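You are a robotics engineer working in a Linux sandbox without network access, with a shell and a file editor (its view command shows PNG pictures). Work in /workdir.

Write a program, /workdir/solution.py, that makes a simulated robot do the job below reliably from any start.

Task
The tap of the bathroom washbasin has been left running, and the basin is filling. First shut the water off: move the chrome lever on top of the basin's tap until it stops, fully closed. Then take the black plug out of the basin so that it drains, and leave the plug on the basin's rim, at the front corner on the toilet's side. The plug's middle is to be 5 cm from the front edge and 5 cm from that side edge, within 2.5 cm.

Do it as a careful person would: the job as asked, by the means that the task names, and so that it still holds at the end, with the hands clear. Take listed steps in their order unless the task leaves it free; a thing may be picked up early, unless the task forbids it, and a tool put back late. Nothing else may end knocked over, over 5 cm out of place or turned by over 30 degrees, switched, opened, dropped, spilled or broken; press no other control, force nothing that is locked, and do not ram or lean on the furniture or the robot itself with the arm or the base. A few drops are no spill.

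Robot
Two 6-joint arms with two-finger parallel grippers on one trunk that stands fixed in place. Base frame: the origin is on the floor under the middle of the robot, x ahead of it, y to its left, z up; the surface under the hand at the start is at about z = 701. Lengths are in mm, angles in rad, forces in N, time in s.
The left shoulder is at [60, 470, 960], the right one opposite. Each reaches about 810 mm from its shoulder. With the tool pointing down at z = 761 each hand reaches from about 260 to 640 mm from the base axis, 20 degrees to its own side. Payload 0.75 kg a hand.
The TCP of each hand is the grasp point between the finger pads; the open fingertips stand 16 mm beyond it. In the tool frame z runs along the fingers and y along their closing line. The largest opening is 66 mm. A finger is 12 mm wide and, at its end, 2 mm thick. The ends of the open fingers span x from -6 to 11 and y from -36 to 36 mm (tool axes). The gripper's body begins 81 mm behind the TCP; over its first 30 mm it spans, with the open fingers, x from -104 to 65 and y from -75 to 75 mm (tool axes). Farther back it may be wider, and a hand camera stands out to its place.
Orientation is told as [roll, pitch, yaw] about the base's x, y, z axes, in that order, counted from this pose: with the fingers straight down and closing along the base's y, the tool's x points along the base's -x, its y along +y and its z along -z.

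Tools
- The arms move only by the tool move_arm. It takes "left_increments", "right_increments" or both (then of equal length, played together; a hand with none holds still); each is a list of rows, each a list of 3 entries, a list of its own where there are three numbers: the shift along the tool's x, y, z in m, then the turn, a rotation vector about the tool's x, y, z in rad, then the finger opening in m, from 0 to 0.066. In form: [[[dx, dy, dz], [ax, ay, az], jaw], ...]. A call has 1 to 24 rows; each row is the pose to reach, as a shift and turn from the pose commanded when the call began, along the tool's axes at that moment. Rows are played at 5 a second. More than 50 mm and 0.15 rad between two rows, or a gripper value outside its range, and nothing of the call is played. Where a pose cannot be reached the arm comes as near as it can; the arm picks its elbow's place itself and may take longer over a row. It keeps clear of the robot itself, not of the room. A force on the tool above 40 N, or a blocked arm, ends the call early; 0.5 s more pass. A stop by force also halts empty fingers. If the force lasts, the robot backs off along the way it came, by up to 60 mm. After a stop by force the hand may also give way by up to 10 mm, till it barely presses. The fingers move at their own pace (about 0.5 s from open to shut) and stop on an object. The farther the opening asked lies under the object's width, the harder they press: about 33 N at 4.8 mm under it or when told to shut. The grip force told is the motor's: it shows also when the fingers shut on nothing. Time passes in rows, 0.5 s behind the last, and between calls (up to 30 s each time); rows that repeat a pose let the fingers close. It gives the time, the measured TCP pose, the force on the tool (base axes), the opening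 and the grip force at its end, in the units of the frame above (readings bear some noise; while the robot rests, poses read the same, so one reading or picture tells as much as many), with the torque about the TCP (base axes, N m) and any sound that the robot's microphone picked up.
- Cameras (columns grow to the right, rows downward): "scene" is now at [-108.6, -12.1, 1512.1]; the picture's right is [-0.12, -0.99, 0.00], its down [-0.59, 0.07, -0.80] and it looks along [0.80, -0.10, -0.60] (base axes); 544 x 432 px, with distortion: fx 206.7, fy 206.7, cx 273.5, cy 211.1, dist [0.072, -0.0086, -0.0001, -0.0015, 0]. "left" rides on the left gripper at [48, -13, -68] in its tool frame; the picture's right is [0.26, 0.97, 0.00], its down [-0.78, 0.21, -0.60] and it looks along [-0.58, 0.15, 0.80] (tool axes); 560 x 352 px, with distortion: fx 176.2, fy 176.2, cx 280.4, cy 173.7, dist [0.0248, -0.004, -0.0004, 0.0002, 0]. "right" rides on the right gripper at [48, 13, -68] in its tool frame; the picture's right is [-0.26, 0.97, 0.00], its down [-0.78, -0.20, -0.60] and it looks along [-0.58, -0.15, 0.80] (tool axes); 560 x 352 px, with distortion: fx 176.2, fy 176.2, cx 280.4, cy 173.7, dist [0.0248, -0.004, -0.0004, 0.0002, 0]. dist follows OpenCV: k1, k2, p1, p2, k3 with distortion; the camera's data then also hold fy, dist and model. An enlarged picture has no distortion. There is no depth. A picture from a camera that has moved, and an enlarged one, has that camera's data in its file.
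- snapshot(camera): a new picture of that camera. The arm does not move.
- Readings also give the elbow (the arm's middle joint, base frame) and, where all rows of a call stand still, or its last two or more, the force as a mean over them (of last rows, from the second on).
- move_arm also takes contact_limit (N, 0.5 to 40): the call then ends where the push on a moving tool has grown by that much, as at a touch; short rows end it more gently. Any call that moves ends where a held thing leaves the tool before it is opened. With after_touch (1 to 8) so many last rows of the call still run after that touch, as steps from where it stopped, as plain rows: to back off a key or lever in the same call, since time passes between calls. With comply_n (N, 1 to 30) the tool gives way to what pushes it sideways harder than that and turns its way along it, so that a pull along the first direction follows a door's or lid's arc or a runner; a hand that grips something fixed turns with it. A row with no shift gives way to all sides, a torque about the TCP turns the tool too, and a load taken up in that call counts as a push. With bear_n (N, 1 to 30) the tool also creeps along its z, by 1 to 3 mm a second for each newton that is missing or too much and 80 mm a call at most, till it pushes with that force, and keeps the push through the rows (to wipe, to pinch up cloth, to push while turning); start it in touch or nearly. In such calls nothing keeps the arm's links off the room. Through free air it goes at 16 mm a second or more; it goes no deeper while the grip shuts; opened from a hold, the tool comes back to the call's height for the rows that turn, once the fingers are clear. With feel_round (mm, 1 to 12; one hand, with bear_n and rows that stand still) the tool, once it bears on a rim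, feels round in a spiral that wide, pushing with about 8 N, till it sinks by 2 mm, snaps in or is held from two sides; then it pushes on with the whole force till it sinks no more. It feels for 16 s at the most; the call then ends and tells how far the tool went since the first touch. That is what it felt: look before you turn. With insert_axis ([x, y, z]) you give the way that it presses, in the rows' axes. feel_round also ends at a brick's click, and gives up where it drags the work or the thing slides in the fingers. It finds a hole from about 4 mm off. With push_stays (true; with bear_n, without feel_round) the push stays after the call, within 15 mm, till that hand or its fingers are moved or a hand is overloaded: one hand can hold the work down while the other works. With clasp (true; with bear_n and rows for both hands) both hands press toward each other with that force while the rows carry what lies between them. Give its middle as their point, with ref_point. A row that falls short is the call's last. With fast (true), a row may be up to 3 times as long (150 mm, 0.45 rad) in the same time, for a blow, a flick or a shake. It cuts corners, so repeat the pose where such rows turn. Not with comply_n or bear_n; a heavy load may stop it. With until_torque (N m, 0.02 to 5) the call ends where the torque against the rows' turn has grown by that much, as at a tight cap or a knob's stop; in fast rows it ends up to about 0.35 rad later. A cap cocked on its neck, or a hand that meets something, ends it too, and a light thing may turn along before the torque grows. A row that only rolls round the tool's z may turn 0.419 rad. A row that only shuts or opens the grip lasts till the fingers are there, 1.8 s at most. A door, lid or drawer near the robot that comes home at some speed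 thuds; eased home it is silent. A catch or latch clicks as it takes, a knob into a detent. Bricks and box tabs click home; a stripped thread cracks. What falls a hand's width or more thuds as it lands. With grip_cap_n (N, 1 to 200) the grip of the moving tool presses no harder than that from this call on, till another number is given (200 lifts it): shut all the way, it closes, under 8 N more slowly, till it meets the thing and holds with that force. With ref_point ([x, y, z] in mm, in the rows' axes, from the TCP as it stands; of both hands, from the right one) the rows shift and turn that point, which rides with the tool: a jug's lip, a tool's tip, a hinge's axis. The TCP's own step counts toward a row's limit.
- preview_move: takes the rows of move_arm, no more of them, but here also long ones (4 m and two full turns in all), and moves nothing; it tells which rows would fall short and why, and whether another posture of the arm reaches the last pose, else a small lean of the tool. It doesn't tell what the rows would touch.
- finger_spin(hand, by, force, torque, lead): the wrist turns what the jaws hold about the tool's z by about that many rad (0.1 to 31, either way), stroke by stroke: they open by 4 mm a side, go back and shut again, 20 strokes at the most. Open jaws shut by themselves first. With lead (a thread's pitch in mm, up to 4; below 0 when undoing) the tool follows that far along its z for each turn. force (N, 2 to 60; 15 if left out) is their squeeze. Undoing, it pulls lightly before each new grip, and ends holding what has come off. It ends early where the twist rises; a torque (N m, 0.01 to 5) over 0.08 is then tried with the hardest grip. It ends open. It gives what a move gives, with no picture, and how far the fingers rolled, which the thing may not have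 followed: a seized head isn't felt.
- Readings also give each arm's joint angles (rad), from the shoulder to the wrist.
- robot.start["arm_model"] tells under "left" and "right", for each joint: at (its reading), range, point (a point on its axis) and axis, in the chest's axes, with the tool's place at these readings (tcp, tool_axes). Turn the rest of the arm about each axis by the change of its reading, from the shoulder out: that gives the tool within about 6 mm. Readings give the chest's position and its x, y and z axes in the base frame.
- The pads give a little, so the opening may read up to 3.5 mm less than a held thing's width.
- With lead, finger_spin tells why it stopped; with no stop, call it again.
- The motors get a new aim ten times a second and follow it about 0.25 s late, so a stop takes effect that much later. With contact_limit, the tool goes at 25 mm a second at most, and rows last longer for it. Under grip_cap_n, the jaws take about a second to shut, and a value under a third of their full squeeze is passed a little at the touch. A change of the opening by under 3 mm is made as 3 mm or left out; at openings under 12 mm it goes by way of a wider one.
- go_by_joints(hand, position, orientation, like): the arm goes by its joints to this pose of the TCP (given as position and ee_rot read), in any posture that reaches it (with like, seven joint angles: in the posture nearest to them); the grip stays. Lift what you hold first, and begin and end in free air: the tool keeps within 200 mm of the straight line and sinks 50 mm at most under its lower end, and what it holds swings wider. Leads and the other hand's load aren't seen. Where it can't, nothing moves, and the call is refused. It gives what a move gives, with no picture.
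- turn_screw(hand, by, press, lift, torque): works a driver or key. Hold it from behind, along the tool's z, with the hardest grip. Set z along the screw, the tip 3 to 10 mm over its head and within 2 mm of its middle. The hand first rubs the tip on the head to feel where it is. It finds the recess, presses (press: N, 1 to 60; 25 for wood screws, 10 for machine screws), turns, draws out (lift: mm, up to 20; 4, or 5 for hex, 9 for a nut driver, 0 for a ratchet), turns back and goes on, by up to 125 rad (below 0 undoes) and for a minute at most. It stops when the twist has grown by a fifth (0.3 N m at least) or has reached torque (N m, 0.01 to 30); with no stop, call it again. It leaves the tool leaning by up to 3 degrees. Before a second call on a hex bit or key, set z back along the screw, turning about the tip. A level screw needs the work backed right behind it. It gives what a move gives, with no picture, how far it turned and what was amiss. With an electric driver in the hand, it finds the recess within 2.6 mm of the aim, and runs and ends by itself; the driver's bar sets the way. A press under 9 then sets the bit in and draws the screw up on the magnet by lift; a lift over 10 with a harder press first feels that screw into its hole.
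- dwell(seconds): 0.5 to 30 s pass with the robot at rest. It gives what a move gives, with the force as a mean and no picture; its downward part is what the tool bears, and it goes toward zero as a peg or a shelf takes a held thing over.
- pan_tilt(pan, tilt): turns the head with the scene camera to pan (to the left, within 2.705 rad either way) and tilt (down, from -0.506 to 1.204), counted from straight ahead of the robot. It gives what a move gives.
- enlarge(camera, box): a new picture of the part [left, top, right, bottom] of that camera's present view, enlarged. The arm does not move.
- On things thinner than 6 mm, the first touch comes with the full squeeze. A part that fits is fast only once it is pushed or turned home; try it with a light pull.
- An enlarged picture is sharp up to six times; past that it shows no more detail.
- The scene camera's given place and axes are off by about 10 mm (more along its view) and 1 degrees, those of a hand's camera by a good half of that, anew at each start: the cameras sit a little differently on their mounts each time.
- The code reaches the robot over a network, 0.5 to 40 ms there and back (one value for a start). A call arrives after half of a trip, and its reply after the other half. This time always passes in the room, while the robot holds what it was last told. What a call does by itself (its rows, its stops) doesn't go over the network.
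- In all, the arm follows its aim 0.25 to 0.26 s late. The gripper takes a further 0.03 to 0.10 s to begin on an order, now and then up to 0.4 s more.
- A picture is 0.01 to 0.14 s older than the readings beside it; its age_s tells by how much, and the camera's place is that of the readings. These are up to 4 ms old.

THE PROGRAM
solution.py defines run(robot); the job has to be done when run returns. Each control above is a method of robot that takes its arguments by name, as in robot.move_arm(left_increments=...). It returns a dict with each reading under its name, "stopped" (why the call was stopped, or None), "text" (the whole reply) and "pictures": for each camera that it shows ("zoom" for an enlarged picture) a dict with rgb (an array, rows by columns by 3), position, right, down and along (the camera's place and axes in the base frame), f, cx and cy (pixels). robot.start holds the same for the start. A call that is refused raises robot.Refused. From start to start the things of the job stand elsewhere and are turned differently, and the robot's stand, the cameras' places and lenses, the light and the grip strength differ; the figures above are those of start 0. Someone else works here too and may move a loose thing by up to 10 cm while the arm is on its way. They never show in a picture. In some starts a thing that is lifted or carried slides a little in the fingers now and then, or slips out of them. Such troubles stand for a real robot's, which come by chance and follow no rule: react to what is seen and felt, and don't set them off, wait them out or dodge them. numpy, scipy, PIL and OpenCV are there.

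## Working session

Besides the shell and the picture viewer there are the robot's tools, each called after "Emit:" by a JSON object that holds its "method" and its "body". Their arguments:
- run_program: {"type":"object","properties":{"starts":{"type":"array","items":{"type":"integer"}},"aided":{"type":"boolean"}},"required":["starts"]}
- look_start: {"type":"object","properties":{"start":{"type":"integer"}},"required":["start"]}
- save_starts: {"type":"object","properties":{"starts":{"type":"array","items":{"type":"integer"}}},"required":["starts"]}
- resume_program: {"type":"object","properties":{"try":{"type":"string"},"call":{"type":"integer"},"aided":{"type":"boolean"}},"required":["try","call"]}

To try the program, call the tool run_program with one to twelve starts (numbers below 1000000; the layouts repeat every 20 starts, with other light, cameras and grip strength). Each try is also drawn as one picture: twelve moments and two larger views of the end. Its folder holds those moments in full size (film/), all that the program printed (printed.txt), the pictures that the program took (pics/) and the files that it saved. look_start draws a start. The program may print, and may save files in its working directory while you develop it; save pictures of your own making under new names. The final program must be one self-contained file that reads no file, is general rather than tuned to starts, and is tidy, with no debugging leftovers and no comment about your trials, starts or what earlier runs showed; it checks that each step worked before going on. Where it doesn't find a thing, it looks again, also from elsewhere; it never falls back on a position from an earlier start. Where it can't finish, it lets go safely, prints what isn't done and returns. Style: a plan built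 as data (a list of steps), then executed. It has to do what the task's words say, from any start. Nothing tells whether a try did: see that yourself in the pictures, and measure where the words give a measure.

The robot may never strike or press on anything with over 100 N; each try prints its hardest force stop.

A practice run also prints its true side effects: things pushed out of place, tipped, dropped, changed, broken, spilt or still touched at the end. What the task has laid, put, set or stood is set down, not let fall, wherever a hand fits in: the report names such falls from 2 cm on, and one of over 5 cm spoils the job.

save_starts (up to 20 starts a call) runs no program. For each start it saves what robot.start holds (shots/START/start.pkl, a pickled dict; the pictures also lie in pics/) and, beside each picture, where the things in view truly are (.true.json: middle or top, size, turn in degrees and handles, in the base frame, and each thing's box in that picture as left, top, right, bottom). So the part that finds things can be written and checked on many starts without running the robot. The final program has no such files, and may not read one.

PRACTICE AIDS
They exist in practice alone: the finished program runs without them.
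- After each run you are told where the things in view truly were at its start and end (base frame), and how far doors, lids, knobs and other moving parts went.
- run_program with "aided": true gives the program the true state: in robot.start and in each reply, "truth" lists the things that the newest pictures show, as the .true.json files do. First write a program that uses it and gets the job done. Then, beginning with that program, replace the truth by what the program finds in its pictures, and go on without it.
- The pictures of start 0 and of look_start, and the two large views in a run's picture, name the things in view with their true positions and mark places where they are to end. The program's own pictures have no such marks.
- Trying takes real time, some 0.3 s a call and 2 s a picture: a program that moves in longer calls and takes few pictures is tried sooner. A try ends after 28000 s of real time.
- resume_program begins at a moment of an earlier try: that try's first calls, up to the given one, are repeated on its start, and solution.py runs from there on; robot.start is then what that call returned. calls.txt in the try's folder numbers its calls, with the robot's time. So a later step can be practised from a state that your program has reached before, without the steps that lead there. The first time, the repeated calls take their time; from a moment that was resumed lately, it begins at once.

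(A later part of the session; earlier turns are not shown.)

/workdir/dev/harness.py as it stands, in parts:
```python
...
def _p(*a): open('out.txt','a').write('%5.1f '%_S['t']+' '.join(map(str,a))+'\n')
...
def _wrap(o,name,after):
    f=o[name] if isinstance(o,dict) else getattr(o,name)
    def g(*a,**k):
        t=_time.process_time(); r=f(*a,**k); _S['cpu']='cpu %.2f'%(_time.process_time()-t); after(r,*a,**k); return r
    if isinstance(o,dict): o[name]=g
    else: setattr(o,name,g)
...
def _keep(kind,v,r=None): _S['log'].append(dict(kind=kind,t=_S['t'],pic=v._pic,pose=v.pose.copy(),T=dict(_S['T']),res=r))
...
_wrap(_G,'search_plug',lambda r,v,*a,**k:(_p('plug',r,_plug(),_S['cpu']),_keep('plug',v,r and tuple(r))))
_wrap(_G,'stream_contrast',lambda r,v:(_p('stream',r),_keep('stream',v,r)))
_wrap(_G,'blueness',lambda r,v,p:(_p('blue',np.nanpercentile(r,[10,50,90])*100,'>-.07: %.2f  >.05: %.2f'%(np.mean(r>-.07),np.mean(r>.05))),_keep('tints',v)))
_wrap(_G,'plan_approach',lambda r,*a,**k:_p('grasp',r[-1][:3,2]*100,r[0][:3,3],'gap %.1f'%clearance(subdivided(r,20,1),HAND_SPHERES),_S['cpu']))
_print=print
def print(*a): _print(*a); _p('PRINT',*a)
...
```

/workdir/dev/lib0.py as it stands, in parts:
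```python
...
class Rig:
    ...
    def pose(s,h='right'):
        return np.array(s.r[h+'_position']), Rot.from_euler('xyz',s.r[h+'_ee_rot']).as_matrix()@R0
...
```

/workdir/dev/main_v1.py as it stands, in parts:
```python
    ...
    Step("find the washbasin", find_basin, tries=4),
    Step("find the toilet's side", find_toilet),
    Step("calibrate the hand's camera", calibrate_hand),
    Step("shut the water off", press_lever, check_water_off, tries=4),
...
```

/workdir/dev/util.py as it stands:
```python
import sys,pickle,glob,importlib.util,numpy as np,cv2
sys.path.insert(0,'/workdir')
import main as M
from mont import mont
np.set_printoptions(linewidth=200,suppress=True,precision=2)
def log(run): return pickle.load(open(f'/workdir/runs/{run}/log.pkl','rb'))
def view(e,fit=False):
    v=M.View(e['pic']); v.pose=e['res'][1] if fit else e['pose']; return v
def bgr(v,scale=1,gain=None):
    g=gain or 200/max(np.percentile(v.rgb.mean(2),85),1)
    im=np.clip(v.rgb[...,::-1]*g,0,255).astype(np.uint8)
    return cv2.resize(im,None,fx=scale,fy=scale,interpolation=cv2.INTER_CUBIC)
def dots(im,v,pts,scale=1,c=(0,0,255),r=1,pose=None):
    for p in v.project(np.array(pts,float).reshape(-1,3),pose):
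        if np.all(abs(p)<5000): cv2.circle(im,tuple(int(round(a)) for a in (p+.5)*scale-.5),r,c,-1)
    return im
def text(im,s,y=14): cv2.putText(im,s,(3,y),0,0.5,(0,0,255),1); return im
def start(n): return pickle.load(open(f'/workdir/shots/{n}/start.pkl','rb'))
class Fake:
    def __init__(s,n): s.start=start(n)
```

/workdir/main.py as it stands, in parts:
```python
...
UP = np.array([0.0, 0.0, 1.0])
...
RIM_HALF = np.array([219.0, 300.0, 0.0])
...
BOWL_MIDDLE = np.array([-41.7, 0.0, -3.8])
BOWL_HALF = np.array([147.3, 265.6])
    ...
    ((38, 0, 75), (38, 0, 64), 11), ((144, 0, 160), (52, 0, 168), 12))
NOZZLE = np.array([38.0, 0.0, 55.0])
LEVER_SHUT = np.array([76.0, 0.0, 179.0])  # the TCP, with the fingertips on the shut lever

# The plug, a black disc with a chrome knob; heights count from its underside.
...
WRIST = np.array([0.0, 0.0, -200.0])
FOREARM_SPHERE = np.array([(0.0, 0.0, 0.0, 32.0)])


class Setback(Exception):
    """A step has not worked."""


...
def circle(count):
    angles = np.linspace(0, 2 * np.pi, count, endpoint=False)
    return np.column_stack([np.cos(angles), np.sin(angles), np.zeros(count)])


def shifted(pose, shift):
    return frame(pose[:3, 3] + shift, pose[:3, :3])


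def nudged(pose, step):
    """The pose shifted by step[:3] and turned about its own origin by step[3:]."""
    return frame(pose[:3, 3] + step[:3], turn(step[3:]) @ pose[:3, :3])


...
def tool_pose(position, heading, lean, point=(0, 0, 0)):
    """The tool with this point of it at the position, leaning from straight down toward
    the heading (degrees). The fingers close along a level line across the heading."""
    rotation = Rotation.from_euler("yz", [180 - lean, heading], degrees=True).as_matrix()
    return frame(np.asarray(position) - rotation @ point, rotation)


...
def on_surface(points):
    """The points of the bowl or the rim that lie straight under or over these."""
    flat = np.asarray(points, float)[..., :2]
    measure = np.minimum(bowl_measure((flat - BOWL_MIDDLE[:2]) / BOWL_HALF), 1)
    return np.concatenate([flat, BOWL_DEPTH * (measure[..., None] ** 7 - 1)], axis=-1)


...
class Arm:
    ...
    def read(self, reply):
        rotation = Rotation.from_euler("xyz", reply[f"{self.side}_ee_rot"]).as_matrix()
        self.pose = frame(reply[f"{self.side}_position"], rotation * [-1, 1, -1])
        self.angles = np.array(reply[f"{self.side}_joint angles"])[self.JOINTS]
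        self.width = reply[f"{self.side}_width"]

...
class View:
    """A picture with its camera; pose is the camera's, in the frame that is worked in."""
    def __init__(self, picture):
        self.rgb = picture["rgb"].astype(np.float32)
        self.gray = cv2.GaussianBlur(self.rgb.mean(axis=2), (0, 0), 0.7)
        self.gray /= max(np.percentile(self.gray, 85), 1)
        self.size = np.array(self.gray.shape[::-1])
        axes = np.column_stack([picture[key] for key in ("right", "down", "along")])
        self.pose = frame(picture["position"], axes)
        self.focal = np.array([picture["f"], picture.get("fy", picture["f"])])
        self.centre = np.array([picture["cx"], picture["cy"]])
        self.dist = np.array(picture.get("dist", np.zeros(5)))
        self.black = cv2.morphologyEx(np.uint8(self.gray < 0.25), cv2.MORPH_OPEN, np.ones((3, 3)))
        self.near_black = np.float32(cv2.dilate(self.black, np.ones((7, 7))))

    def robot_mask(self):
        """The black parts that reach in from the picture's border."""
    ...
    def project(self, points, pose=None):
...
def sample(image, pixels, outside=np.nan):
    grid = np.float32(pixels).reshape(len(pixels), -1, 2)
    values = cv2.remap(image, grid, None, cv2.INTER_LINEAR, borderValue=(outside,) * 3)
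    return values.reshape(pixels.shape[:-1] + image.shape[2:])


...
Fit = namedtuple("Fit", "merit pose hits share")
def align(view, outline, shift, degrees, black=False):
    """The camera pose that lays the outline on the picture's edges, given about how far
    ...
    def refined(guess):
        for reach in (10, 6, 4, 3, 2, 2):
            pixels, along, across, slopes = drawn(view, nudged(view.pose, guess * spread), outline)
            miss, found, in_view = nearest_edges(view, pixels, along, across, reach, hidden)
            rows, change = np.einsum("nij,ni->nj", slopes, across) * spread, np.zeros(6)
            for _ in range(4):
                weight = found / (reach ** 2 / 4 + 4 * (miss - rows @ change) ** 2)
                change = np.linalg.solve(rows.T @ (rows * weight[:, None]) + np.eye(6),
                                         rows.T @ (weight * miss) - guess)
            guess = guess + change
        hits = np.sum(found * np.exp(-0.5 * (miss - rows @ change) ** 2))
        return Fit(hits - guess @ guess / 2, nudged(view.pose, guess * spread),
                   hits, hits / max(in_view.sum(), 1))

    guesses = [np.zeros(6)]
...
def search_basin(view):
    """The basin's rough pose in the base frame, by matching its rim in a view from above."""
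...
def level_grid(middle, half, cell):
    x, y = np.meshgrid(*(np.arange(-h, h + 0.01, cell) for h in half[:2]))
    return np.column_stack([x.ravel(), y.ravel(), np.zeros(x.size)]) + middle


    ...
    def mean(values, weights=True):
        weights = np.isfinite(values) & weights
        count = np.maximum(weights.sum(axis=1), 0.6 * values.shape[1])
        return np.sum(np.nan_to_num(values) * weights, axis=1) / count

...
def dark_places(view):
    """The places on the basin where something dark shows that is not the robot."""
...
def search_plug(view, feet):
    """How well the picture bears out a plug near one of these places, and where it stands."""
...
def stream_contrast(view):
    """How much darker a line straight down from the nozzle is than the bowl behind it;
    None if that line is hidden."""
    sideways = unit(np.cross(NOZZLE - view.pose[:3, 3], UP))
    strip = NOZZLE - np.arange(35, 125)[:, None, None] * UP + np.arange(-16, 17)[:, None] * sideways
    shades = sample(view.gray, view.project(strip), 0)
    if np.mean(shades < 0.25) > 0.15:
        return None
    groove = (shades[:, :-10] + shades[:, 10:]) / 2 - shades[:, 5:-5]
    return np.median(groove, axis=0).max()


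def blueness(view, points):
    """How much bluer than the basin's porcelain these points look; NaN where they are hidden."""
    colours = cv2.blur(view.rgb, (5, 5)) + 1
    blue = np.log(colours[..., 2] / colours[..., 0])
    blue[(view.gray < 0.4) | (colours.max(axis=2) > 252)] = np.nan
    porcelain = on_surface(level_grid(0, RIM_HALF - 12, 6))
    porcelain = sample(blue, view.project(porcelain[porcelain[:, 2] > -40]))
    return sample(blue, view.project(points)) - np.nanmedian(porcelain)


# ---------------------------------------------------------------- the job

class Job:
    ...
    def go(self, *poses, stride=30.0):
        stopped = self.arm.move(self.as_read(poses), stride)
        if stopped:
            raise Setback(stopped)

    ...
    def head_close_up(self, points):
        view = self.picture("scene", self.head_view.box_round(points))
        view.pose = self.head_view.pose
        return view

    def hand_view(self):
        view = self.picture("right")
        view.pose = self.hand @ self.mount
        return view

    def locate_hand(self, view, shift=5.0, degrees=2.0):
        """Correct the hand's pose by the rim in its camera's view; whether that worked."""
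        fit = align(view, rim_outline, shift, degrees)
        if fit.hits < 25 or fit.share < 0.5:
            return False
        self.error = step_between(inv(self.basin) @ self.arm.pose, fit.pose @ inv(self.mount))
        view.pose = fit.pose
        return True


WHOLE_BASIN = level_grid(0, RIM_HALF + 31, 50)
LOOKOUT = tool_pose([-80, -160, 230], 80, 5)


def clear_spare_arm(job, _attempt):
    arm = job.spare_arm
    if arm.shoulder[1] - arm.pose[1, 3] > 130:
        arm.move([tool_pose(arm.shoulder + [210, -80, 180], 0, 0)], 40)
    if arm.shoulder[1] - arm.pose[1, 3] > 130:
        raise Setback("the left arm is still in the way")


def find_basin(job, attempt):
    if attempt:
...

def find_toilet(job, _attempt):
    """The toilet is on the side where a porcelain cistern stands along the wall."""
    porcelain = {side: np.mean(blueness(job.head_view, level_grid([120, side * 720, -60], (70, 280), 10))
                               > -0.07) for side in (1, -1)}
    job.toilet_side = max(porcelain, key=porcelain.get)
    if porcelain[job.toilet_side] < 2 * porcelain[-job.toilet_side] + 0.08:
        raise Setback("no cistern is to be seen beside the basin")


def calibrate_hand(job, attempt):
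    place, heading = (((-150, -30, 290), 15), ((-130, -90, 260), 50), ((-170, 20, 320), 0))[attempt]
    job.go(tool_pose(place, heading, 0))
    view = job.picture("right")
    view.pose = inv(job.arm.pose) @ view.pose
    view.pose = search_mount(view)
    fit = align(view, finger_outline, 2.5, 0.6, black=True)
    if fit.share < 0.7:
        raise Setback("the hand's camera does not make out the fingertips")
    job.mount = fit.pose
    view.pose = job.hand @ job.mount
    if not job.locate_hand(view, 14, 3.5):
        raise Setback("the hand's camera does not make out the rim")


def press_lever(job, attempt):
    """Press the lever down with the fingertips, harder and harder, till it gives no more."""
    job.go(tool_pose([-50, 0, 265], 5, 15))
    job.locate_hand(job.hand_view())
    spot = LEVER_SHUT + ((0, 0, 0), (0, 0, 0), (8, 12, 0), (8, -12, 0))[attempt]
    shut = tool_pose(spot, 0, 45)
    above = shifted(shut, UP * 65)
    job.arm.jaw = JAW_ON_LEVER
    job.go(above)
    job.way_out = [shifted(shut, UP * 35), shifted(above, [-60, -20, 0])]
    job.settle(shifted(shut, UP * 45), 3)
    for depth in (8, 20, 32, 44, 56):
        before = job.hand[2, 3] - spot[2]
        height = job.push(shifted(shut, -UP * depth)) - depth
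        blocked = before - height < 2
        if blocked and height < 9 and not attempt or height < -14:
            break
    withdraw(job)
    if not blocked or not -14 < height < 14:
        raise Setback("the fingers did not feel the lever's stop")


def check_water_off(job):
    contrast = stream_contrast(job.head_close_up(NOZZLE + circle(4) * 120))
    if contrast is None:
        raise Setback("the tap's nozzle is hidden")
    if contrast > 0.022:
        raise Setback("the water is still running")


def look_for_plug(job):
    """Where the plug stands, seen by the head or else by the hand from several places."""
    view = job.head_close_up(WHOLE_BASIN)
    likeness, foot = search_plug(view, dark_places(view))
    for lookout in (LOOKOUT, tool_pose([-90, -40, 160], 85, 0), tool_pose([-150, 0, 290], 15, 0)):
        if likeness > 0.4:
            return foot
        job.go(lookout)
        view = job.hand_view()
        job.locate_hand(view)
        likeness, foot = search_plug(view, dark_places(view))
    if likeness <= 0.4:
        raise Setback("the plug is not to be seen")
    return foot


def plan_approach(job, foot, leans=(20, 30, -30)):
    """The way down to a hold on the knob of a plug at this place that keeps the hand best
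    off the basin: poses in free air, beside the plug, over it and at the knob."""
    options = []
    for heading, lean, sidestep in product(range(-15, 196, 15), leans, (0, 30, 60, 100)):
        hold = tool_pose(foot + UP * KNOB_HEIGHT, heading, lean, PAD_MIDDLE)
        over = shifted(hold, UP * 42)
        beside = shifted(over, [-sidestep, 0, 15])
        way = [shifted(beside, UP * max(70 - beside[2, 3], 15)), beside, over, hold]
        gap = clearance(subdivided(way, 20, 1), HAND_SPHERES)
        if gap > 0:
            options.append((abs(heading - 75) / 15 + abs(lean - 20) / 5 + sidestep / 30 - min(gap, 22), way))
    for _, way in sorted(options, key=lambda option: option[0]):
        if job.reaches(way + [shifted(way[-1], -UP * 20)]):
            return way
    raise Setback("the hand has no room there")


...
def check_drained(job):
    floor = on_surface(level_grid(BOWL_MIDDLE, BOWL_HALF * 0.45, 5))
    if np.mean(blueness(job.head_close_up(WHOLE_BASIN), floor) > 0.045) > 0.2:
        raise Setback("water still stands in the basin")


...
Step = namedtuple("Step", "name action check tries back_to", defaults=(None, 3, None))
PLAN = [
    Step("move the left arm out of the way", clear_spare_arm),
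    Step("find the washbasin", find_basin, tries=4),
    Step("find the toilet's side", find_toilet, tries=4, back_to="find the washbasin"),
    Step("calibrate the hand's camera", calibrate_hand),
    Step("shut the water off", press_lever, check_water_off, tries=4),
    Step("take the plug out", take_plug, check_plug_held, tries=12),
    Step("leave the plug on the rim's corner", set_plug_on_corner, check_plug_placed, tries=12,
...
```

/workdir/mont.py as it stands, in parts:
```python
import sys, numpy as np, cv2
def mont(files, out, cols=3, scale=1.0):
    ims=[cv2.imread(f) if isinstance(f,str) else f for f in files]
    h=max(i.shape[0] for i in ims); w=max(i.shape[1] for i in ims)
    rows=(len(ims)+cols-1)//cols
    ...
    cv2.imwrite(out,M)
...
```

```bash
cd /workdir && cat > dev/expo.py <<'E'
import cv2,glob,numpy as np
R={}
for d in glob.glob('/workdir/shots/*')+glob.glob('/workdir/runs/01[4-9]_*')+glob.glob('/workdir/runs/02*'):
    n=int(d.split('/')[-1].split('start')[-1])
    for k in ('scene','right','left'):
        i=cv2.imread(f'{d}/pics/000_{k}.png')
        if i is None: continue
        g=i.mean(2); m=(g>np.percentile(g,60))&(i.max(2)<250)
        hp=g-cv2.GaussianBlur(g,(0,0),1.5)
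        R.setdefault(k,{})[n]=(np.percentile(g,85),100*np.mean(i.min(2)>250),np.median(np.log((i[...,0][m]+1.)/(i[...,2][m]+1.))),np.median(abs(hp[m]))/np.percentile(g,85)*100,np.percentile(abs(hp),99.5)/np.percentile(g,85)*100)
for k,r in R.items():
    print(k,len(r))
    for j,nm in enumerate(('p85','sat','blue','noise','sharp')):
        s=sorted(r,key=lambda n:r[n][j])
        print('  ',nm,'lo',' '.join('%d:%.3g'%(n,r[n][j]) for n in s[:3]) if nm!='sat' else '','med %.3g'%r[s[len(s)//2]][j],'hi',' '.join('%d:%.3g'%(n,r[n][j]) for n in s[-(8 if nm=='sat' else 3):]))
E
python3 dev/expo.py
```

```text
scene 228
   p85 lo 19:152 349:157 316:160 med 201 hi 239:248 241:248 118:251
   sat lo  med 0 hi 312:1.86 2:1.93 318:2 228:2.54 268:2.72 241:3.86 239:3.89 118:11.3
   blue lo 255:-0.369 355:-0.36 102:-0.341 med -0.247 hi 211:-0.129 330:-0.108 241:-0.0941
   noise lo 207:0.244 234:0.257 352:0.259 med 0.488 hi 296:0.961 239:1.04 241:1.61
   sharp lo 257:16.9 252:16.9 70305:17 med 22 hi 40:31.3 200:31.6 356:32
right 228
   p85 lo 114:140 1:151 70312:154 med 196 hi 2:243 239:248 112:250
   sat lo  med 0 hi 225:2.78 201:3.05 348:4.29 234:4.53 2:5.1 211:5.35 239:7.98 112:12.2
   blue lo 262:-0.362 104:-0.35 335:-0.348 med -0.229 hi 113:-0.105 301:-0.0864 70310:-0.0792
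   noise lo 43:0.24 218:0.252 41:0.258 med 0.5 hi 46:1.06 70309:1.07 114:1.07
   sharp lo 261:10.6 119:11.4 355:11.4 med 19.5 hi 286:29.8 235:30.5 320:30.7
left 228
   p85 lo 214:115 209:138 204:142 med 175 hi 229:225 221:227 9:233
   sat lo  med 0 hi 357:0.836 248:0.924 44:1.14 322:1.91 297:2.01 205:2.68 9:2.95 16:6.11
   blue lo 215:-0.52 269:-0.307 352:-0.302 med -0.176 hi 349:-0.053 324:-0.0366 290:-0.0198
   noise lo 358:0.275 322:0.307 309:0.323 med 0.591 hi 259:1.09 279:1.1 346:1.11
   sharp lo 333:11.3 296:11.4 262:11.4 med 20.1 hi 271:29.6 16:30.3 287:30.8
```

```bash
cd /workdir && cmp main.py solution.py && cp main.py dev/main_v15.py && cd dev && cat > gain.py <<'E'
from util import *
def gained(e,level):
    p=dict(e['pic']); rgb=p['rgb'].astype(float)
    if level: p['rgb']=np.clip(rgb*level/np.percentile(rgb.mean(2),85),0,255).astype(np.uint8)
    v=M.View(p); v.pose=e['pose'].copy(); return v
RUNS=[d.split('/')[-2] for d in sorted(glob.glob('/workdir/runs/014*/log.pkl'))]
if __name__=='__main__':
  for level in (0,260,290,320):
    R={}
    for run in RUNS:
        L=log(run); A=[e for e in L if e['kind'].startswith('align')]
        for k,e in enumerate(A):
            v=gained(e,level)
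            if k==0: nm,f='head',M.align(v,M.rim_outline,12,1.2)
            elif k==1: nm,f='finger',M.align(v,M.finger_outline,2.5,.6,black=True)
            elif k==2: nm,f='calib',M.align(v,M.rim_outline,14,3.5)
            else: nm,f=('lever' if k==3 else 'corner' if e['pose'][1,3]>120 else 'entry'),M.align(v,M.rim_outline,5,2)
            ref=e['res'][1]
            pt=np.r_[{'head':(0,0,0),'finger':(0,0,0),'calib':(76,0,179),'lever':(76,0,179),'corner':(-174,255,0),'entry':(-26,0,-139)}[nm],1]
            err=np.linalg.norm((f.pose@np.linalg.inv(ref)@pt-pt)[:3])
            R.setdefault(nm,[]).append((f.hits,f.share,err))
        for e in L:
            if e['kind']=='plug' and e['res'][0]>.5:
                v=gained(e,level); head=v.size[0]!=560
                l,f=M.search_plug(v,M.dark_places(v) if head else M.level_grid(e['res'][1],(21,21),3.))
                R.setdefault('plug '+('head' if head else 'hand'),[]).append((99,l,np.linalg.norm(f-e['res'][1])))
    print('level',level)
    for nm,r in R.items():
        r=np.array(r); ok=(r[:,0]>=25)&(r[:,1]>=.5)
        print('  %-10s n %d ok %d hits %.0f/%.0f share %.2f/%.2f err(ok) med %.1f max %.1f  err(all) max %.1f'%(nm,len(r),ok.sum(),r[:,0].min(),np.median(r[:,0]),r[:,1].min(),np.median(r[:,1]),np.median(r[ok,2]) if ok.any() else -1,r[ok,2].max() if ok.any() else -1,r[:,2].max()))
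E
python3 gain.py
```

```text
level 0
  head       n 12 ok 12 hits 257/268 share 0.89/0.91 err(ok) med 0.0 max 0.0  err(all) max 0.0
  finger     n 12 ok 12 hits 47/47 share 0.97/0.99 err(ok) med 0.0 max 0.0  err(all) max 0.0
  calib      n 12 ok 12 hits 157/175 share 0.87/0.90 err(ok) med 0.0 max 0.0  err(all) max 0.0
  lever      n 12 ok 12 hits 99/115 share 0.75/0.80 err(ok) med 0.0 max 0.0  err(all) max 0.0
  entry      n 16 ok 16 hits 29/92 share 0.83/0.97 err(ok) med 0.0 max 0.0  err(all) max 0.0
  corner     n 12 ok 12 hits 32/50 share 0.72/0.81 err(ok) med 0.0 max 0.0  err(all) max 0.0
  plug head  n 40 ok 40 hits 99/99 share 0.81/1.00 err(ok) med 0.0 max 0.0  err(all) max 0.0
  plug hand  n 13 ok 13 hits 99/99 share 0.61/0.75 err(ok) med 0.1 max 1.7  err(all) max 1.7
level 260
  head       n 12 ok 12 hits 235/264 share 0.81/0.89 err(ok) med 0.1 max 0.2  err(all) max 0.2
  finger     n 12 ok 12 hits 46/47 share 0.96/0.98 err(ok) med 0.0 max 0.1  err(all) max 0.1
  calib      n 12 ok 12 hits 145/172 share 0.78/0.87 err(ok) med 1.1 max 5.1  err(all) max 5.1
  lever      n 12 ok 12 hits 79/106 share 0.60/0.71 err(ok) med 1.4 max 2.9  err(all) max 2.9
  entry      n 16 ok 16 hits 29/89 share 0.83/0.93 err(ok) med 1.0 max 3.1  err(all) max 3.1
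  corner     n 12 ok 12 hits 29/47 share 0.66/0.77 err(ok) med 0.6 max 1.5  err(all) max 1.5
  plug head  n 40 ok 40 hits 99/99 share 0.82/1.00 err(ok) med 0.0 max 0.4  err(all) max 0.4
  plug hand  n 13 ok 13 hits 99/99 share 0.62/0.75 err(ok) med 0.1 max 1.8  err(all) max 1.8
level 290
  head       n 12 ok 11 hits 145/191 share 0.50/0.66 err(ok) med 0.5 max 0.8  err(all) max 1.0
  finger     n 12 ok 12 hits 46/47 share 0.95/0.98 err(ok) med 0.1 max 0.3  err(all) max 0.3
  calib      n 12 ok 12 hits 110/146 share 0.63/0.71 err(ok) med 3.0 max 4.6  err(all) max 4.6
  lever      n 12 ok 9 hits 52/75 share 0.39/0.52 err(ok) med 2.4 max 4.6  err(all) max 4.6
  entry      n 16 ok 13 hits 11/67 share 0.34/0.74 err(ok) med 2.1 max 4.6  err(all) max 9.3
  corner     n 12 ok 11 hits 21/42 share 0.37/0.67 err(ok) med 1.2 max 3.9  err(all) max 3.9
  plug head  n 40 ok 40 hits 99/99 share 0.85/0.99 err(ok) med 0.1 max 0.6  err(all) max 0.6
  plug hand  n 13 ok 13 hits 99/99 share 0.64/0.76 err(ok) med 0.2 max 1.8  err(all) max 1.8
level 320
  head       n 12 ok 3 hits 132/146 share 0.45/0.49 err(ok) med 0.7 max 0.9  err(all) max 2.0
  finger     n 12 ok 12 hits 45/47 share 0.94/0.98 err(ok) med 0.2 max 0.4  err(all) max 0.4
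  calib      n 12 ok 12 hits 90/128 share 0.50/0.61 err(ok) med 3.9 max 7.7  err(all) max 7.7
  lever      n 12 ok 2 hits 45/64 share 0.34/0.44 err(ok) med 2.1 max 2.6  err(all) max 4.8
  entry      n 16 ok 11 hits 11/54 share 0.33/0.56 err(ok) med 2.1 max 5.3  err(all) max 34.7
  corner     n 12 ok 0 hits 11/21 share 0.16/0.35 err(ok) med -1.0 max -1.0  err(all) max 15.4
  plug head  n 40 ok 40 hits 99/99 share 0.87/0.99 err(ok) med 0.1 max 0.8  err(all) max 0.8
  plug hand  n 13 ok 13 hits 99/99 share 0.63/0.78 err(ok) med 0.4 max 1.8  err(all) max 1.8
```

```bash
cd /workdir/dev && cat >> util.py <<'E'
import json
def load(f):
    p=json.load(open(f.replace('.png','.json'))); p['rgb']=cv2.imread(f)[...,::-1].copy(); return p
def heads(run):
    """head pictures of a run, posed in the basin frame"""
    fs=sorted(glob.glob(f'/workdir/runs/{run}/pics/*.png'))
    S=[f for f in fs if 'scene' in f][1:]; Z=[f for f in fs if 'zoom' in f]
    w=M.View(load(S[0])); z=M.View(load(Z[0])); z.pose=np.linalg.inv(M.search_basin(w))@w.pose
    fit=M.align(z,M.rim_outline,12,1.2)
    return fit,[dict(pic=load(f),pose=fit.pose) for f in S[:1]+(Z if len(S)==1 else Z[:1])]
E
cat > tint.py <<'E'
from gain import *
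RUNS=[d.split('/')[-1] for d in sorted(glob.glob('/workdir/runs/01[4-7]*'))]
H={r:heads(r) for r in RUNS}
print('118',H['016_start118'][0][2:], 'min hits',sorted(round(h[0].hits) for h in H.values())[:4])
rng=np.random.default_rng(1); W=[]
for r in RUNS[:40]:
    v=gained(H[r][1][1],0); a=rng.uniform(0,6.3); v.pose=M.shifted(v.pose,rng.uniform(90,200)*np.array([np.cos(a),np.sin(a),0])); f=M.align(v,M.rim_outline,12,1.2)
    if np.linalg.norm((f.pose@np.linalg.inv(H[r][0].pose))[:3,3])>20: W.append(round(f.hits))
print('wrong',sorted(W)[-10:])
def tint(v,pts,w,clip):
    c=cv2.blur(v.rgb,(5,5))+1; t=np.float32(np.log(c)@w); t[v.gray<.4]=np.nan
    if clip: t[c.max(2)>252]=np.nan
    return M.sample(t,v.project(pts))
por=M.on_surface(M.level_grid(0,M.RIM_HALF-12,6)); por=por[por[:,2]>-40]
floor=M.on_surface(M.level_grid(M.BOWL_MIDDLE,M.BOWL_HALF*.45,5))
import warnings; warnings.simplefilter('ignore')
for level in (0,245,270,300):
    T=[];D={}
    for r in RUNS:
        P=H[r][1]; v=gained(P[0],level if '118' not in r else 0)
        b=[tint(v,M.level_grid([120,s*720,-60],(70,280),10),(-1,0,1),0) for s in (1,-1)]
        T.append([np.nanpercentile(b[0],q)-np.nanpercentile(b[1],q) for q in (50,75)])
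        if '118' in r:
            if not level: print('118 toilet',T[-1])
            continue
        for nm,e in (('wet',P[1]),('dry',P[-1])):
            v=gained(e,level)
            for wn,w in (('blue',(-1,0,1)),('green',(-1,2,-1)),('cyan',(-1,1.4,-.4))):
                f=tint(v,floor,w,1)
                if np.isnan(f).mean()<.5: D.setdefault((wn,nm),[]).append(np.percentile(np.nan_to_num(f-np.nanmedian(tint(v,por,w,1))),80))
    print('level',level,'toilet',np.min(T,0)*100,np.median(T,0)*100)
    for k in sorted(D): print('   ',k,len(D[k]),np.percentile(D[k],[0,10,50,90,100])*100)
E
python3 tint.py
```

```text
118 (np.float64(136.2367938617916), np.float64(0.4571704492006429)) min hits [136, 251, 253, 257]
wrong [90, 92, 93, 93, 95, 98, 102, 110, 138, 146]
118 toilet [np.float32(0.1569732), np.float32(0.109643415)]
level 0 toilet [ 8.71 10.96] [10.71 11.82]
    ('blue', 'dry') 45 [1.34 1.51 1.92 2.81 3.88]
    ('blue', 'wet') 47 [4.97 5.57 6.6  7.59 8.59]
    ('cyan', 'dry') 45 [0.19 0.25 0.49 1.13 1.31]
    ('cyan', 'wet') 47 [3.4  3.53 3.71 3.81 3.95]
    ('green', 'dry') 45 [-0.51 -0.13  0.15  0.64  0.93]
    ('green', 'wet') 47 [1.47 2.15 2.56 3.14 3.24]
level 245 toilet [8.83 9.54] [10.87 15.9 ]
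    ('blue', 'dry') 6 [2.42 2.56 3.87 4.6  4.66]
    ('blue', 'wet') 47 [ 7.35  7.83  8.75  9.98 10.44]
    ('cyan', 'dry') 6 [0.08 0.19 0.82 1.03 1.11]
    ('cyan', 'wet') 47 [3.36 3.4  3.64 3.77 3.88]
    ('green', 'dry') 6 [0. 0. 0. 0. 0.]
    ('green', 'wet') 47 [0.46 0.97 1.51 2.17 2.43]
level 270 toilet [0.38 8.83] [10.26 16.39]
level 300 toilet [-3.88  0.39] [6.31 8.97]
```

```bash
cd /workdir/dev && cat > tint2.py <<'E'
from gain import *
import warnings; warnings.simplefilter('ignore')
RUNS=[d.split('/')[-1] for d in sorted(glob.glob('/workdir/runs/01[4-7]*'))]
H={r:heads(r) for r in RUNS}
def tint(v,pts,w,clip):
    c=cv2.blur(v.rgb,(5,5))+1; t=np.float32(np.log(c)@w); t[v.gray<.4]=np.nan
    if clip: t[c.max(2)>252]=np.nan
    return M.sample(t,v.project(pts))
for w in ((-1,0,1),(-1,1.4,-.4)):
 for nm,mid,half in (('top',(120,720,-60),(70,280)),('both',(50,720,-60),(140,280)),('front',(-20,680,-60),(70,240))):
  for clip in (0,1):
    o=''
    for level in (0,270,300,330):
        T=[]
        for r in RUNS:
            v=gained(H[r][1][0],level if '118' not in r else 0)
            b=[tint(v,M.level_grid(np.array(mid)*[1,s,1],half,10),w,clip) for s in (1,-1)]
            T.append([np.nanpercentile(b[0],q)-np.nanpercentile(b[1],q) for q in (50,75)])
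        T=np.nan_to_num(np.array(T)*100); o+=' | %d %s %s'%(level,T.min(0).round(),np.percentile(T,20,axis=0).round())
    print(w[1],nm,clip,o)
E
python3 tint2.py
```

```text
0 top 0  | 0 [ 9. 11.] [10. 11.] | 270 [0. 9.] [ 7. 14.] | 300 [-4.  0.] [2. 6.] | 330 [-6.  0.] [-0.  0.]
0 top 1  | 0 [6. 9.] [10. 11.] | 270 [1. 9.] [ 6. 10.] | 300 [  1. -11.] [3. 9.] | 330 [-24. -23.] [ -1. -13.]
0 both 0  | 0 [6. 9.] [ 7. 10.] | 270 [-0. -1.] [6. 5.] | 300 [-9. -5.] [-4. -1.] | 330 [-12.  -5.] [-7. -1.]
0 both 1  | 0 [6. 8.] [ 7. 10.] | 270 [4. 7.] [6. 9.] | 300 [  2. -12.] [5. 8.] | 330 [-22. -21.] [3. 5.]
0 front 0  | 0 [2. 5.] [4. 6.] | 270 [-2. -5.] [3. 0.] | 300 [-12. -14.] [-6. -9.] | 330 [-20. -18.] [-15. -11.]
0 front 1  | 0 [2. 5.] [4. 6.] | 270 [4. 7.] [7. 8.] | 300 [  2. -12.] [6. 8.] | 330 [-23. -22.] [4. 6.]
1.4 top 0  | 0 [-3. -4.] [1. 1.] | 270 [-7. -7.] [-3. -6.] | 300 [-6. -6.] [-4. -4.] | 330 [-3. -4.] [-2. -3.]
1.4 top 1  | 0 [0. 0.] [1. 1.] | 270 [0. 0.] [1. 0.] | 300 [-1. -3.] [0. 0.] | 330 [-2. -1.] [0. 0.]
1.4 both 0  | 0 [ 0. -4.] [0. 0.] | 270 [-6. -8.] [-2. -6.] | 300 [-6. -6.] [-5. -5.] | 330 [-3. -4.] [-1. -2.]
1.4 both 1  | 0 [0. 0.] [0. 0.] | 270 [0. 0.] [0. 0.] | 300 [-0. -3.] [0. 0.] | 330 [-3. -3.] [0. 0.]
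1.4 front 0  | 0 [-0. -0.] [0. 0.] | 270 [ -7. -10.] [-1. -6.] | 300 [-7. -8.] [-4. -7.] | 330 [-4. -3.] [-2. -2.]
1.4 front 1  | 0 [-1. -0.] [0. 0.] | 270 [-1. -0.] [-0.  0.] | 300 [-1. -3.] [-0.  0.] | 330 [-4. -4.] [-0.  0.]
```

```bash
cd /workdir && python3 - <<'E'
s=open('main.py').read()
def rep(a,b):
    global s
    assert s.count(a)==1,a
    s=s.replace(a,b)
rep('''FOREARM_SPHERE = np.array([(0.0, 0.0, 0.0, 32.0)])
''','''FOREARM_SPHERE = np.array([(0.0, 0.0, 0.0, 32.0)])

# Hues, as weights of the logarithms of red, green and blue.
PORCELAIN_HUE = (-1.0, 0.0, 1.0)  # sets porcelain off from the warmer walls
WATER_HUE = (-1.0, 1.4, -0.4)  # sets water off from porcelain, lit or shaded
''')
rep('''        self.near_black = np.float32(cv2.dilate(self.black, np.ones((7, 7))))
''','''        self.near_black = np.float32(cv2.dilate(self.black, np.ones((7, 7))))
        self.glare = np.float32(cv2.blur(self.rgb, (3, 3)).max(axis=2) > 251)
''')
rep('''        return Fit(hits - guess @ guess / 2, nudged(view.pose, guess * spread),
                   hits, hits / max(in_view.sum(), 1))
''','''        due = np.sum(found | in_view & (sample(view.glare, pixels - 2 * across) < 1))
        return Fit(hits - guess @ guess / 2, nudged(view.pose, guess * spread), hits, hits / max(due, 1))
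''')
a=s.index('def blueness'); b=s.index('# ---------------------------------------------------------------- the job')
s=s[:a]+'''def tint(view, points, hue, percentile):
    """How strongly the points show this hue, dark ones aside; NaN if none is in view."""
    pixels = view.project(points)
    pixels = pixels[sample(view.gray, pixels, 0) > 0.4]
    if not len(pixels):
        return np.nan
    return np.percentile(np.log(sample(cv2.blur(view.rgb, (5, 5)), pixels, 0) + 1) @ hue, percentile)


'''+s[b:]
rep('''        view.pose = fit.pose
        return True
''','''        view.pose = fit.pose
        return True

    def look(self):
        """The hand's view, its pose corrected by the rim where that shows."""
        view = self.hand_view()
        self.locate_hand(view)
        return view

    def clear_view(self, surroundings, points):
        """The head's close-up of the surroundings, or the hand's view if glare drowns the points."""
        def glare(view):
            return sample(view.glare, view.project(points), 1).mean()

        view = self.head_close_up(surroundings)
        return view if glare(view) < 0.2 else min(view, self.look(), key=glare)
''')
a=s.index('def find_toilet'); b=s.index('def calibrate_hand')
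s=s[:a]+s[b:]
rep('''def look_for_plug(job):''','''def find_toilet(job, attempt):
    """The toilet is on the side where a porcelain cistern stands along the wall."""
    view = job.head_view
    if attempt:
        job.go(tool_pose([-110, 0, 270 + 40 * attempt], 15, -25))
        view = job.look()
    left, right = (tint(view, level_grid([120, side * 720, -60], (70, 280), 10), PORCELAIN_HUE, 75)
                   for side in (1, -1))
    if not abs(left - right) > 0.05:
        raise Setback("no cistern is to be seen beside the basin")
    job.toilet_side = np.sign(left - right)


def look_for_plug(job):''')
rep('''        view = job.hand_view()
        job.locate_hand(view)
        likeness''','''        view = job.look()
        likeness''')
s=s.replace("job.locate_hand(job.hand_view())","job.look()")
rep('''    contrast = stream_contrast(job.head_close_up(NOZZLE + circle(4) * 120))''','''    contrast = stream_contrast(job.clear_view(NOZZLE + circle(4) * 120, STREAM))''')
rep('''NOZZLE = np.array([38.0, 0.0, 55.0])
''','''NOZZLE = np.array([38.0, 0.0, 55.0])
STREAM = NOZZLE - np.arange(35, 125)[:, None] * UP
''')
rep('''NOZZLE - np.arange(35, 125)[:, None, None] * UP + np''','''STREAM[:, None] + np''')
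rep('''    if np.mean(blueness(job.head_close_up(WHOLE_BASIN), floor) > 0.045) > 0.2:
''','''    porcelain = on_surface(level_grid(0, RIM_HALF - 12, 6))
    view = job.clear_view(WHOLE_BASIN, floor)
    dry = tint(view, porcelain[porcelain[:, 2] > -40], WATER_HUE, 50)
    if not tint(view, floor, WATER_HUE, 80) < dry + 0.024:
''')
rep('''    Step("find the toilet's side", find_toilet, tries=4, back_to="find the washbasin"),
''','')
rep('''    Step("take the plug out", take''','''    Step("find the toilet's side", find_toilet),
    Step("take the plug out", take''')
rep('''            options.append((abs(heading - 75) / 15 + abs(lean - 20) / 5 + sidestep / 30 - min(gap, 22), way))
''','''            cost = abs(heading - 75) / 15 + abs(lean - 20) / 5 + sidestep / 30 - min(gap, 22)
            options.append((cost, way))
''')
open('main.py','w').write(s)
h=open('dev/harness.py').read()
a=h.index("_wrap(_G,'blueness'"); b=h.index("_wrap(_G,'plan_approach'")
h=h[:a]+"_wrap(_G,'tint',lambda r,v,p,hue,q:(_p('tint',v.size[0],hue[1],q,'%.3f'%r),_keep('tints',v)))\n"+h[b:]
h=h.replace("_p('stream',r)","_p('stream',v.size[0],r)")
open('dev/harness.py','w').write(h)
E
cat > dev/handlook.py <<'E'

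def _probe(job,_a):
    job.go(LOOKOUT); v=job.look(); stream_contrast(v)
    floor = on_surface(level_grid(BOWL_MIDDLE, BOWL_HALF * 0.45, 5)); por = on_surface(level_grid(0, RIM_HALF - 12, 6))
    _p('PROBE wet %.3f'%(tint(v,floor,WATER_HUE,80)-tint(v,por[por[:,2]>-40],WATER_HUE,50)),'glare',sample(v.glare,v.project(STREAM),1).mean())
def _toil(job,_a):
    for a in (1,2):
        with suppress(Setback): find_toilet(job,a)
PLAN.insert(4,Step('toil',_toil)); PLAN.insert(4,Step('probe2',_probe)); PLAN.insert(3,Step('probe',_probe))
E
cat main.py dev/harness.py dev/handlook.py > solution.py; cd dev; python3 gain.py | tail -18
```

```text
level 290
  head       n 12 ok 12 hits 145/191 share 0.86/0.91 err(ok) med 0.5 max 1.0  err(all) max 1.0
  finger     n 12 ok 12 hits 46/47 share 0.95/0.98 err(ok) med 0.1 max 0.3  err(all) max 0.3
  calib      n 12 ok 12 hits 110/146 share 0.79/0.87 err(ok) med 3.0 max 4.6  err(all) max 4.6
  lever      n 12 ok 12 hits 52/75 share 0.70/0.81 err(ok) med 2.9 max 4.6  err(all) max 4.6
  entry      n 16 ok 14 hits 11/67 share 0.70/0.92 err(ok) med 2.2 max 4.6  err(all) max 9.3
  corner     n 12 ok 11 hits 21/42 share 0.72/0.83 err(ok) med 1.2 max 3.9  err(all) max 3.9
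  plug head  n 40 ok 40 hits 99/99 share 0.85/0.99 err(ok) med 0.1 max 0.6  err(all) max 0.6
  plug hand  n 13 ok 13 hits 99/99 share 0.64/0.76 err(ok) med 0.2 max 1.8  err(all) max 1.8
level 320
  head       n 12 ok 12 hits 132/146 share 0.85/0.91 err(ok) med 0.8 max 2.0  err(all) max 2.0
  finger     n 12 ok 12 hits 45/47 share 0.94/0.98 err(ok) med 0.2 max 0.4  err(all) max 0.4
  calib      n 12 ok 12 hits 90/128 share 0.78/0.84 err(ok) med 3.9 max 7.7  err(all) max 7.7
  lever      n 12 ok 12 hits 45/64 share 0.85/0.93 err(ok) med 2.8 max 4.8  err(all) max 4.8
  entry      n 16 ok 14 hits 11/54 share 0.66/0.89 err(ok) med 2.2 max 34.7  err(all) max 34.7
  corner     n 12 ok 5 hits 11/21 share 0.48/0.66 err(ok) med 2.7 max 4.4  err(all) max 15.4
  plug head  n 40 ok 40 hits 99/99 share 0.87/0.99 err(ok) med 0.1 max 0.8  err(all) max 0.8
  plug hand  n 13 ok 13 hits 99/99 share 0.63/0.78 err(ok) med 0.4 max 1.8  err(all) max 1.8
```

Emit:
{"method": "run_program", "body": {"starts": [118,239,241,112,114,5121,70309,261], "aided": true}}

```text
start 118: the program ran to its end; ended at 97 s after 71 calls; force stops 0; side effects: none; picture: runs/026_start118/film.png
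truly, at the start (base frame, mm): bathroom basin lever middle [578.0, -180.0, 991.0], turned to 20.0 degrees (shut 0.0, open 22.0); plug middle [439.0, -188.0, 714.0], turned 84.0 degrees; vanity unit middle [447.0, -180.0, 420.0], turned -90.0 degrees
truly, at the end (base frame, mm): bathroom basin lever middle [573.0, -180.0, 986.0], turned to -0.0 degrees (shut 0.0, open 22.0); plug middle [273.0, 74.0, 853.0], turned 75.0 degrees; vanity unit middle [447.0, -180.0, 420.0], turned -90.0 degrees; medicine cabinet right door middle [479.0, 463.0, 1524.0], turned to 0.0 degrees (shut 0.0, open 105.0)
truly, parts that move: bathroom basin lever turns from 0 (shut) to 22 (open) degrees: 20 at the start, -0 to 20 on the way, -0 at the end; medicine cabinet right door turns from 0 (shut) to 105 (open) degrees: 0 at the start, 0 to 0 on the way, 0 at the end; right vanity unit door turns from 0 (shut) to 108 (open) degrees: 0 at the start, 0 to 0 on the way, 0 at the end; left vanity unit door turns from 0 (shut) to 108 (open) degrees: 0 at the start, 0 to 0 on the way, 0 at the end
Could not leave the plug on the rim's corner: the plug has to be taken anew for that.
Done: the water is off, the basin has drained and the plug is on the rim.

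start 239: the program ran to its end; ended at 65 s after 48 calls; force stops 0; side effects: none; picture: runs/026_start239/film.png
truly, at the start (base frame, mm): bathroom basin lever middle [578.0, -180.0, 991.0], turned to 20.0 degrees (shut 0.0, open 22.0); plug middle [421.0, -180.0, 714.0], turned 0.0 degrees; vanity unit middle [447.0, -180.0, 420.0], turned -90.0 degrees
truly, at the end (base frame, mm): bathroom basin lever middle [573.0, -180.0, 986.0], turned to -0.0 degrees (shut 0.0, open 22.0); plug middle [275.0, 73.0, 853.0], turned -12.0 degrees; vanity unit middle [447.0, -180.0, 420.0], turned -90.0 degrees; medicine cabinet right door middle [479.0, 463.0, 1524.0], turned to 0.0 degrees (shut 0.0, open 105.0)
truly, parts that move: bathroom basin lever turns from 0 (shut) to 22 (open) degrees: 20 at the start, -0 to 20 on the way, -0 at the end; medicine cabinet right door turns from 0 (shut) to 105 (open) degrees: 0 at the start, 0 to 0 on the way, 0 at the end; right vanity unit door turns from 0 (shut) to 108 (open) degrees: 0 at the start, 0 to 0 on the way, 0 at the end; left vanity unit door turns from 0 (shut) to 108 (open) degrees: 0 at the start, 0 to 0 on the way, 0 at the end
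Done: the water is off, the basin has drained and the plug is on the rim.

start 241: the program ran to its end; ended at 65 s after 49 calls; force stops 0; side effects: none; picture: runs/026_start241/film.png
truly, at the start (base frame, mm): bathroom basin lever middle [578.0, -180.0, 991.0], turned to 20.0 degrees (shut 0.0, open 22.0); plug middle [435.0, -176.0, 714.0], turned -88.0 degrees; vanity unit middle [447.0, -180.0, 420.0], turned -90.0 degrees; medicine cabinet right door middle [479.0, 463.0, 1524.0], turned to 0.0 degrees (shut 0.0, open 105.0)
truly, at the end (base frame, mm): bathroom basin lever middle [573.0, -180.0, 986.0], turned to -0.0 degrees (shut 0.0, open 22.0); plug middle [272.0, 73.0, 853.0], turned -86.0 degrees; vanity unit middle [447.0, -180.0, 420.0], turned -90.0 degrees; medicine cabinet right door middle [479.0, 463.0, 1524.0], turned to 0.0 degrees (shut 0.0, open 105.0)
truly, parts that move: bathroom basin lever turns from 0 (shut) to 22 (open) degrees: 20 at the start, -0 to 20 on the way, -0 at the end; medicine cabinet right door turns from 0 (shut) to 105 (open) degrees: 0 at the start, 0 to 0 on the way, 0 at the end; left vanity unit door turns from 0 (shut) to 108 (open) degrees: 0 at the start, 0 to 0 on the way, 0 at the end; right vanity unit door turns from 0 (shut) to 108 (open) degrees: 0 at the start, 0 to 0 on the way, 0 at the end
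Done: the water is off, the basin has drained and the plug is on the rim.

start 112: the program ran to its end; ended at 77 s after 56 calls; force stops 0; side effects: none; picture: runs/026_start112/film.png
truly, at the start (base frame, mm): bathroom basin lever middle [578.0, -180.0, 991.0], turned to 20.0 degrees (shut 0.0, open 22.0); plug middle [406.0, -197.0, 714.0], turned 1.0 degrees; vanity unit middle [447.0, -180.0, 420.0], turned -90.0 degrees; medicine cabinet right door middle [479.0, 463.0, 1524.0], turned to 0.0 degrees (shut 0.0, open 105.0)
truly, at the end (base frame, mm): bathroom basin lever middle [573.0, -180.0, 986.0], turned to -0.0 degrees (shut 0.0, open 22.0); plug middle [274.0, 76.0, 853.0], turned 50.0 degrees; vanity unit middle [447.0, -180.0, 420.0], turned -90.0 degrees; medicine cabinet right door middle [479.0, 463.0, 1524.0], turned to 0.0 degrees (shut 0.0, open 105.0)
truly, parts that move: bathroom basin lever turns from 0 (shut) to 22 (open) degrees: 20 at the start, -0 to 20 on the way, -0 at the end; medicine cabinet right door turns from 0 (shut) to 105 (open) degrees: 0 at the start, 0 to 0 on the way, 0 at the end; right vanity unit door turns from 0 (shut) to 108 (open) degrees: 0 at the start, 0 to 0 on the way, 0 at the end; left vanity unit door turns from 0 (shut) to 108 (open) degrees: 0 at the start, 0 to 0 on the way, 0 at the end
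Could not take the plug out: the plug is no longer where it was.
Done: the water is off, the basin has drained and the plug is on the rim.

start 114: the program ran to its end; ended at 64 s after 46 calls; force stops 0; side effects: none; picture: runs/026_start114/film.png
truly, at the start (base frame, mm): bathroom basin lever middle [578.0, -180.0, 991.0], turned to 20.0 degrees (shut 0.0, open 22.0); plug middle [421.0, -180.0, 714.0], turned 0.0 degrees; vanity unit middle [447.0, -180.0, 420.0], turned -90.0 degrees; medicine cabinet right door middle [479.0, 463.0, 1524.0], turned to 0.0 degrees (shut 0.0, open 105.0)
truly, at the end (base frame, mm): bathroom basin lever middle [573.0, -180.0, 986.0], turned to -0.0 degrees (shut 0.0, open 22.0); plug middle [273.0, 75.0, 853.0], turned -15.0 degrees; vanity unit middle [447.0, -180.0, 420.0], turned -90.0 degrees; medicine cabinet right door middle [479.0, 463.0, 1524.0], turned to 0.0 degrees (shut 0.0, open 105.0)
truly, parts that move: bathroom basin lever turns from 0 (shut) to 22 (open) degrees: 20 at the start, -0 to 20 on the way, -0 at the end; medicine cabinet right door turns from 0 (shut) to 105 (open) degrees: 0 at the start, 0 to 0 on the way, 0 at the end; left vanity unit door turns from 0 (shut) to 108 (open) degrees: 0 at the start, 0 to 0 on the way, 0 at the end; right vanity unit door turns from 0 (shut) to 108 (open) degrees: 0 at the start, 0 to 0 on the way, 0 at the end
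Done: the water is off, the basin has drained and the plug is on the rim.

start 5121: the program ran to its end; ended at 76 s after 55 calls; force stops 0; side effects: none; picture: runs/026_start5121/film.png
truly, at the start (base frame, mm): bathroom basin lever middle [578.0, -180.0, 991.0], turned to 20.0 degrees (shut 0.0, open 22.0); plug middle [435.0, -176.0, 714.0], turned -88.0 degrees; vanity unit middle [447.0, -180.0, 420.0], turned -90.0 degrees; medicine cabinet right door middle [479.0, 463.0, 1524.0], turned to 0.0 degrees (shut 0.0, open 105.0)
truly, at the end (base frame, mm): bathroom basin lever middle [573.0, -180.0, 986.0], turned to -0.0 degrees (shut 0.0, open 22.0); plug middle [274.0, 76.0, 853.0], turned -32.0 degrees; vanity unit middle [447.0, -180.0, 420.0], turned -90.0 degrees; medicine cabinet right door middle [479.0, 463.0, 1524.0], turned to 0.0 degrees (shut 0.0, open 105.0)
truly, parts that move: bathroom basin lever turns from 0 (shut) to 22 (open) degrees: 20 at the start, -0 to 20 on the way, -0 at the end; medicine cabinet right door turns from 0 (shut) to 105 (open) degrees: 0 at the start, 0 to 0 on the way, 0 at the end; left vanity unit door turns from 0 (shut) to 108 (open) degrees: 0 at the start, 0 to 0 on the way, 0 at the end; right vanity unit door turns from 0 (shut) to 108 (open) degrees: 0 at the start, 0 to 0 on the way, 0 at the end
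Could not take the plug out: the plug is no longer where it was.
Done: the water is off, the basin has drained and the plug is on the rim.

start 70309: the program ran to its end; ended at 65 s after 47 calls; force stops 0; side effects: none; picture: runs/026_start70309/film.png
truly, at the start (base frame, mm): bathroom basin lever middle [578.0, -180.0, 991.0], turned to 20.0 degrees (shut 0.0, open 22.0); plug middle [421.0, -180.0, 714.0], turned 0.0 degrees; vanity unit middle [447.0, -180.0, 420.0], turned -90.0 degrees
truly, at the end (base frame, mm): bathroom basin lever middle [573.0, -180.0, 986.0], turned to -0.0 degrees (shut 0.0, open 22.0); plug middle [274.0, 74.0, 853.0], turned -15.0 degrees; vanity unit middle [447.0, -180.0, 420.0], turned -90.0 degrees; medicine cabinet right door middle [479.0, 463.0, 1524.0], turned to 0.0 degrees (shut 0.0, open 105.0)
truly, parts that move: bathroom basin lever turns from 0 (shut) to 22 (open) degrees: 20 at the start, -0 to 20 on the way, -0 at the end; medicine cabinet right door turns from 0 (shut) to 105 (open) degrees: 0 at the start, 0 to 0 on the way, 0 at the end; left vanity unit door turns from 0 (shut) to 108 (open) degrees: 0 at the start, 0 to 0 on the way, 0 at the end; right vanity unit door turns from 0 (shut) to 108 (open) degrees: 0 at the start, 0 to 0 on the way, 0 at the end
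Done: the water is off, the basin has drained and the plug is on the rim.

start 261: the program ran to its end; ended at 64 s after 47 calls; force stops 0; side effects: none; picture: runs/026_start261/film.png
truly, at the start (base frame, mm): bathroom basin lever middle [578.0, -180.0, 991.0], turned to 20.0 degrees (shut 0.0, open 22.0); plug middle [435.0, -176.0, 714.0], turned -88.0 degrees; vanity unit middle [447.0, -180.0, 420.0], turned -90.0 degrees; medicine cabinet right door middle [479.0, 463.0, 1524.0], turned to 0.0 degrees (shut 0.0, open 105.0)
truly, at the end (base frame, mm): bathroom basin lever middle [573.0, -180.0, 986.0], turned to -0.0 degrees (shut 0.0, open 22.0); plug middle [277.0, 74.0, 853.0], turned -88.0 degrees; vanity unit middle [447.0, -180.0, 420.0], turned -90.0 degrees; medicine cabinet right door middle [479.0, 463.0, 1524.0], turned to 0.0 degrees (shut 0.0, open 105.0)
truly, parts that move: bathroom basin lever turns from 0 (shut) to 22 (open) degrees: 20 at the start, -0 to 20 on the way, -0 at the end; medicine cabinet right door turns from 0 (shut) to 105 (open) degrees: 0 at the start, 0 to 0 on the way, 0 at the end; left vanity unit door turns from 0 (shut) to 108 (open) degrees: 0 at the start, 0 to 0 on the way, 0 at the end; right vanity unit door turns from 0 (shut) to 108 (open) degrees: 0 at the start, 0 to 0 on the way, 0 at the end
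Done: the water is off, the basin has drained and the plug is on the rim.
```

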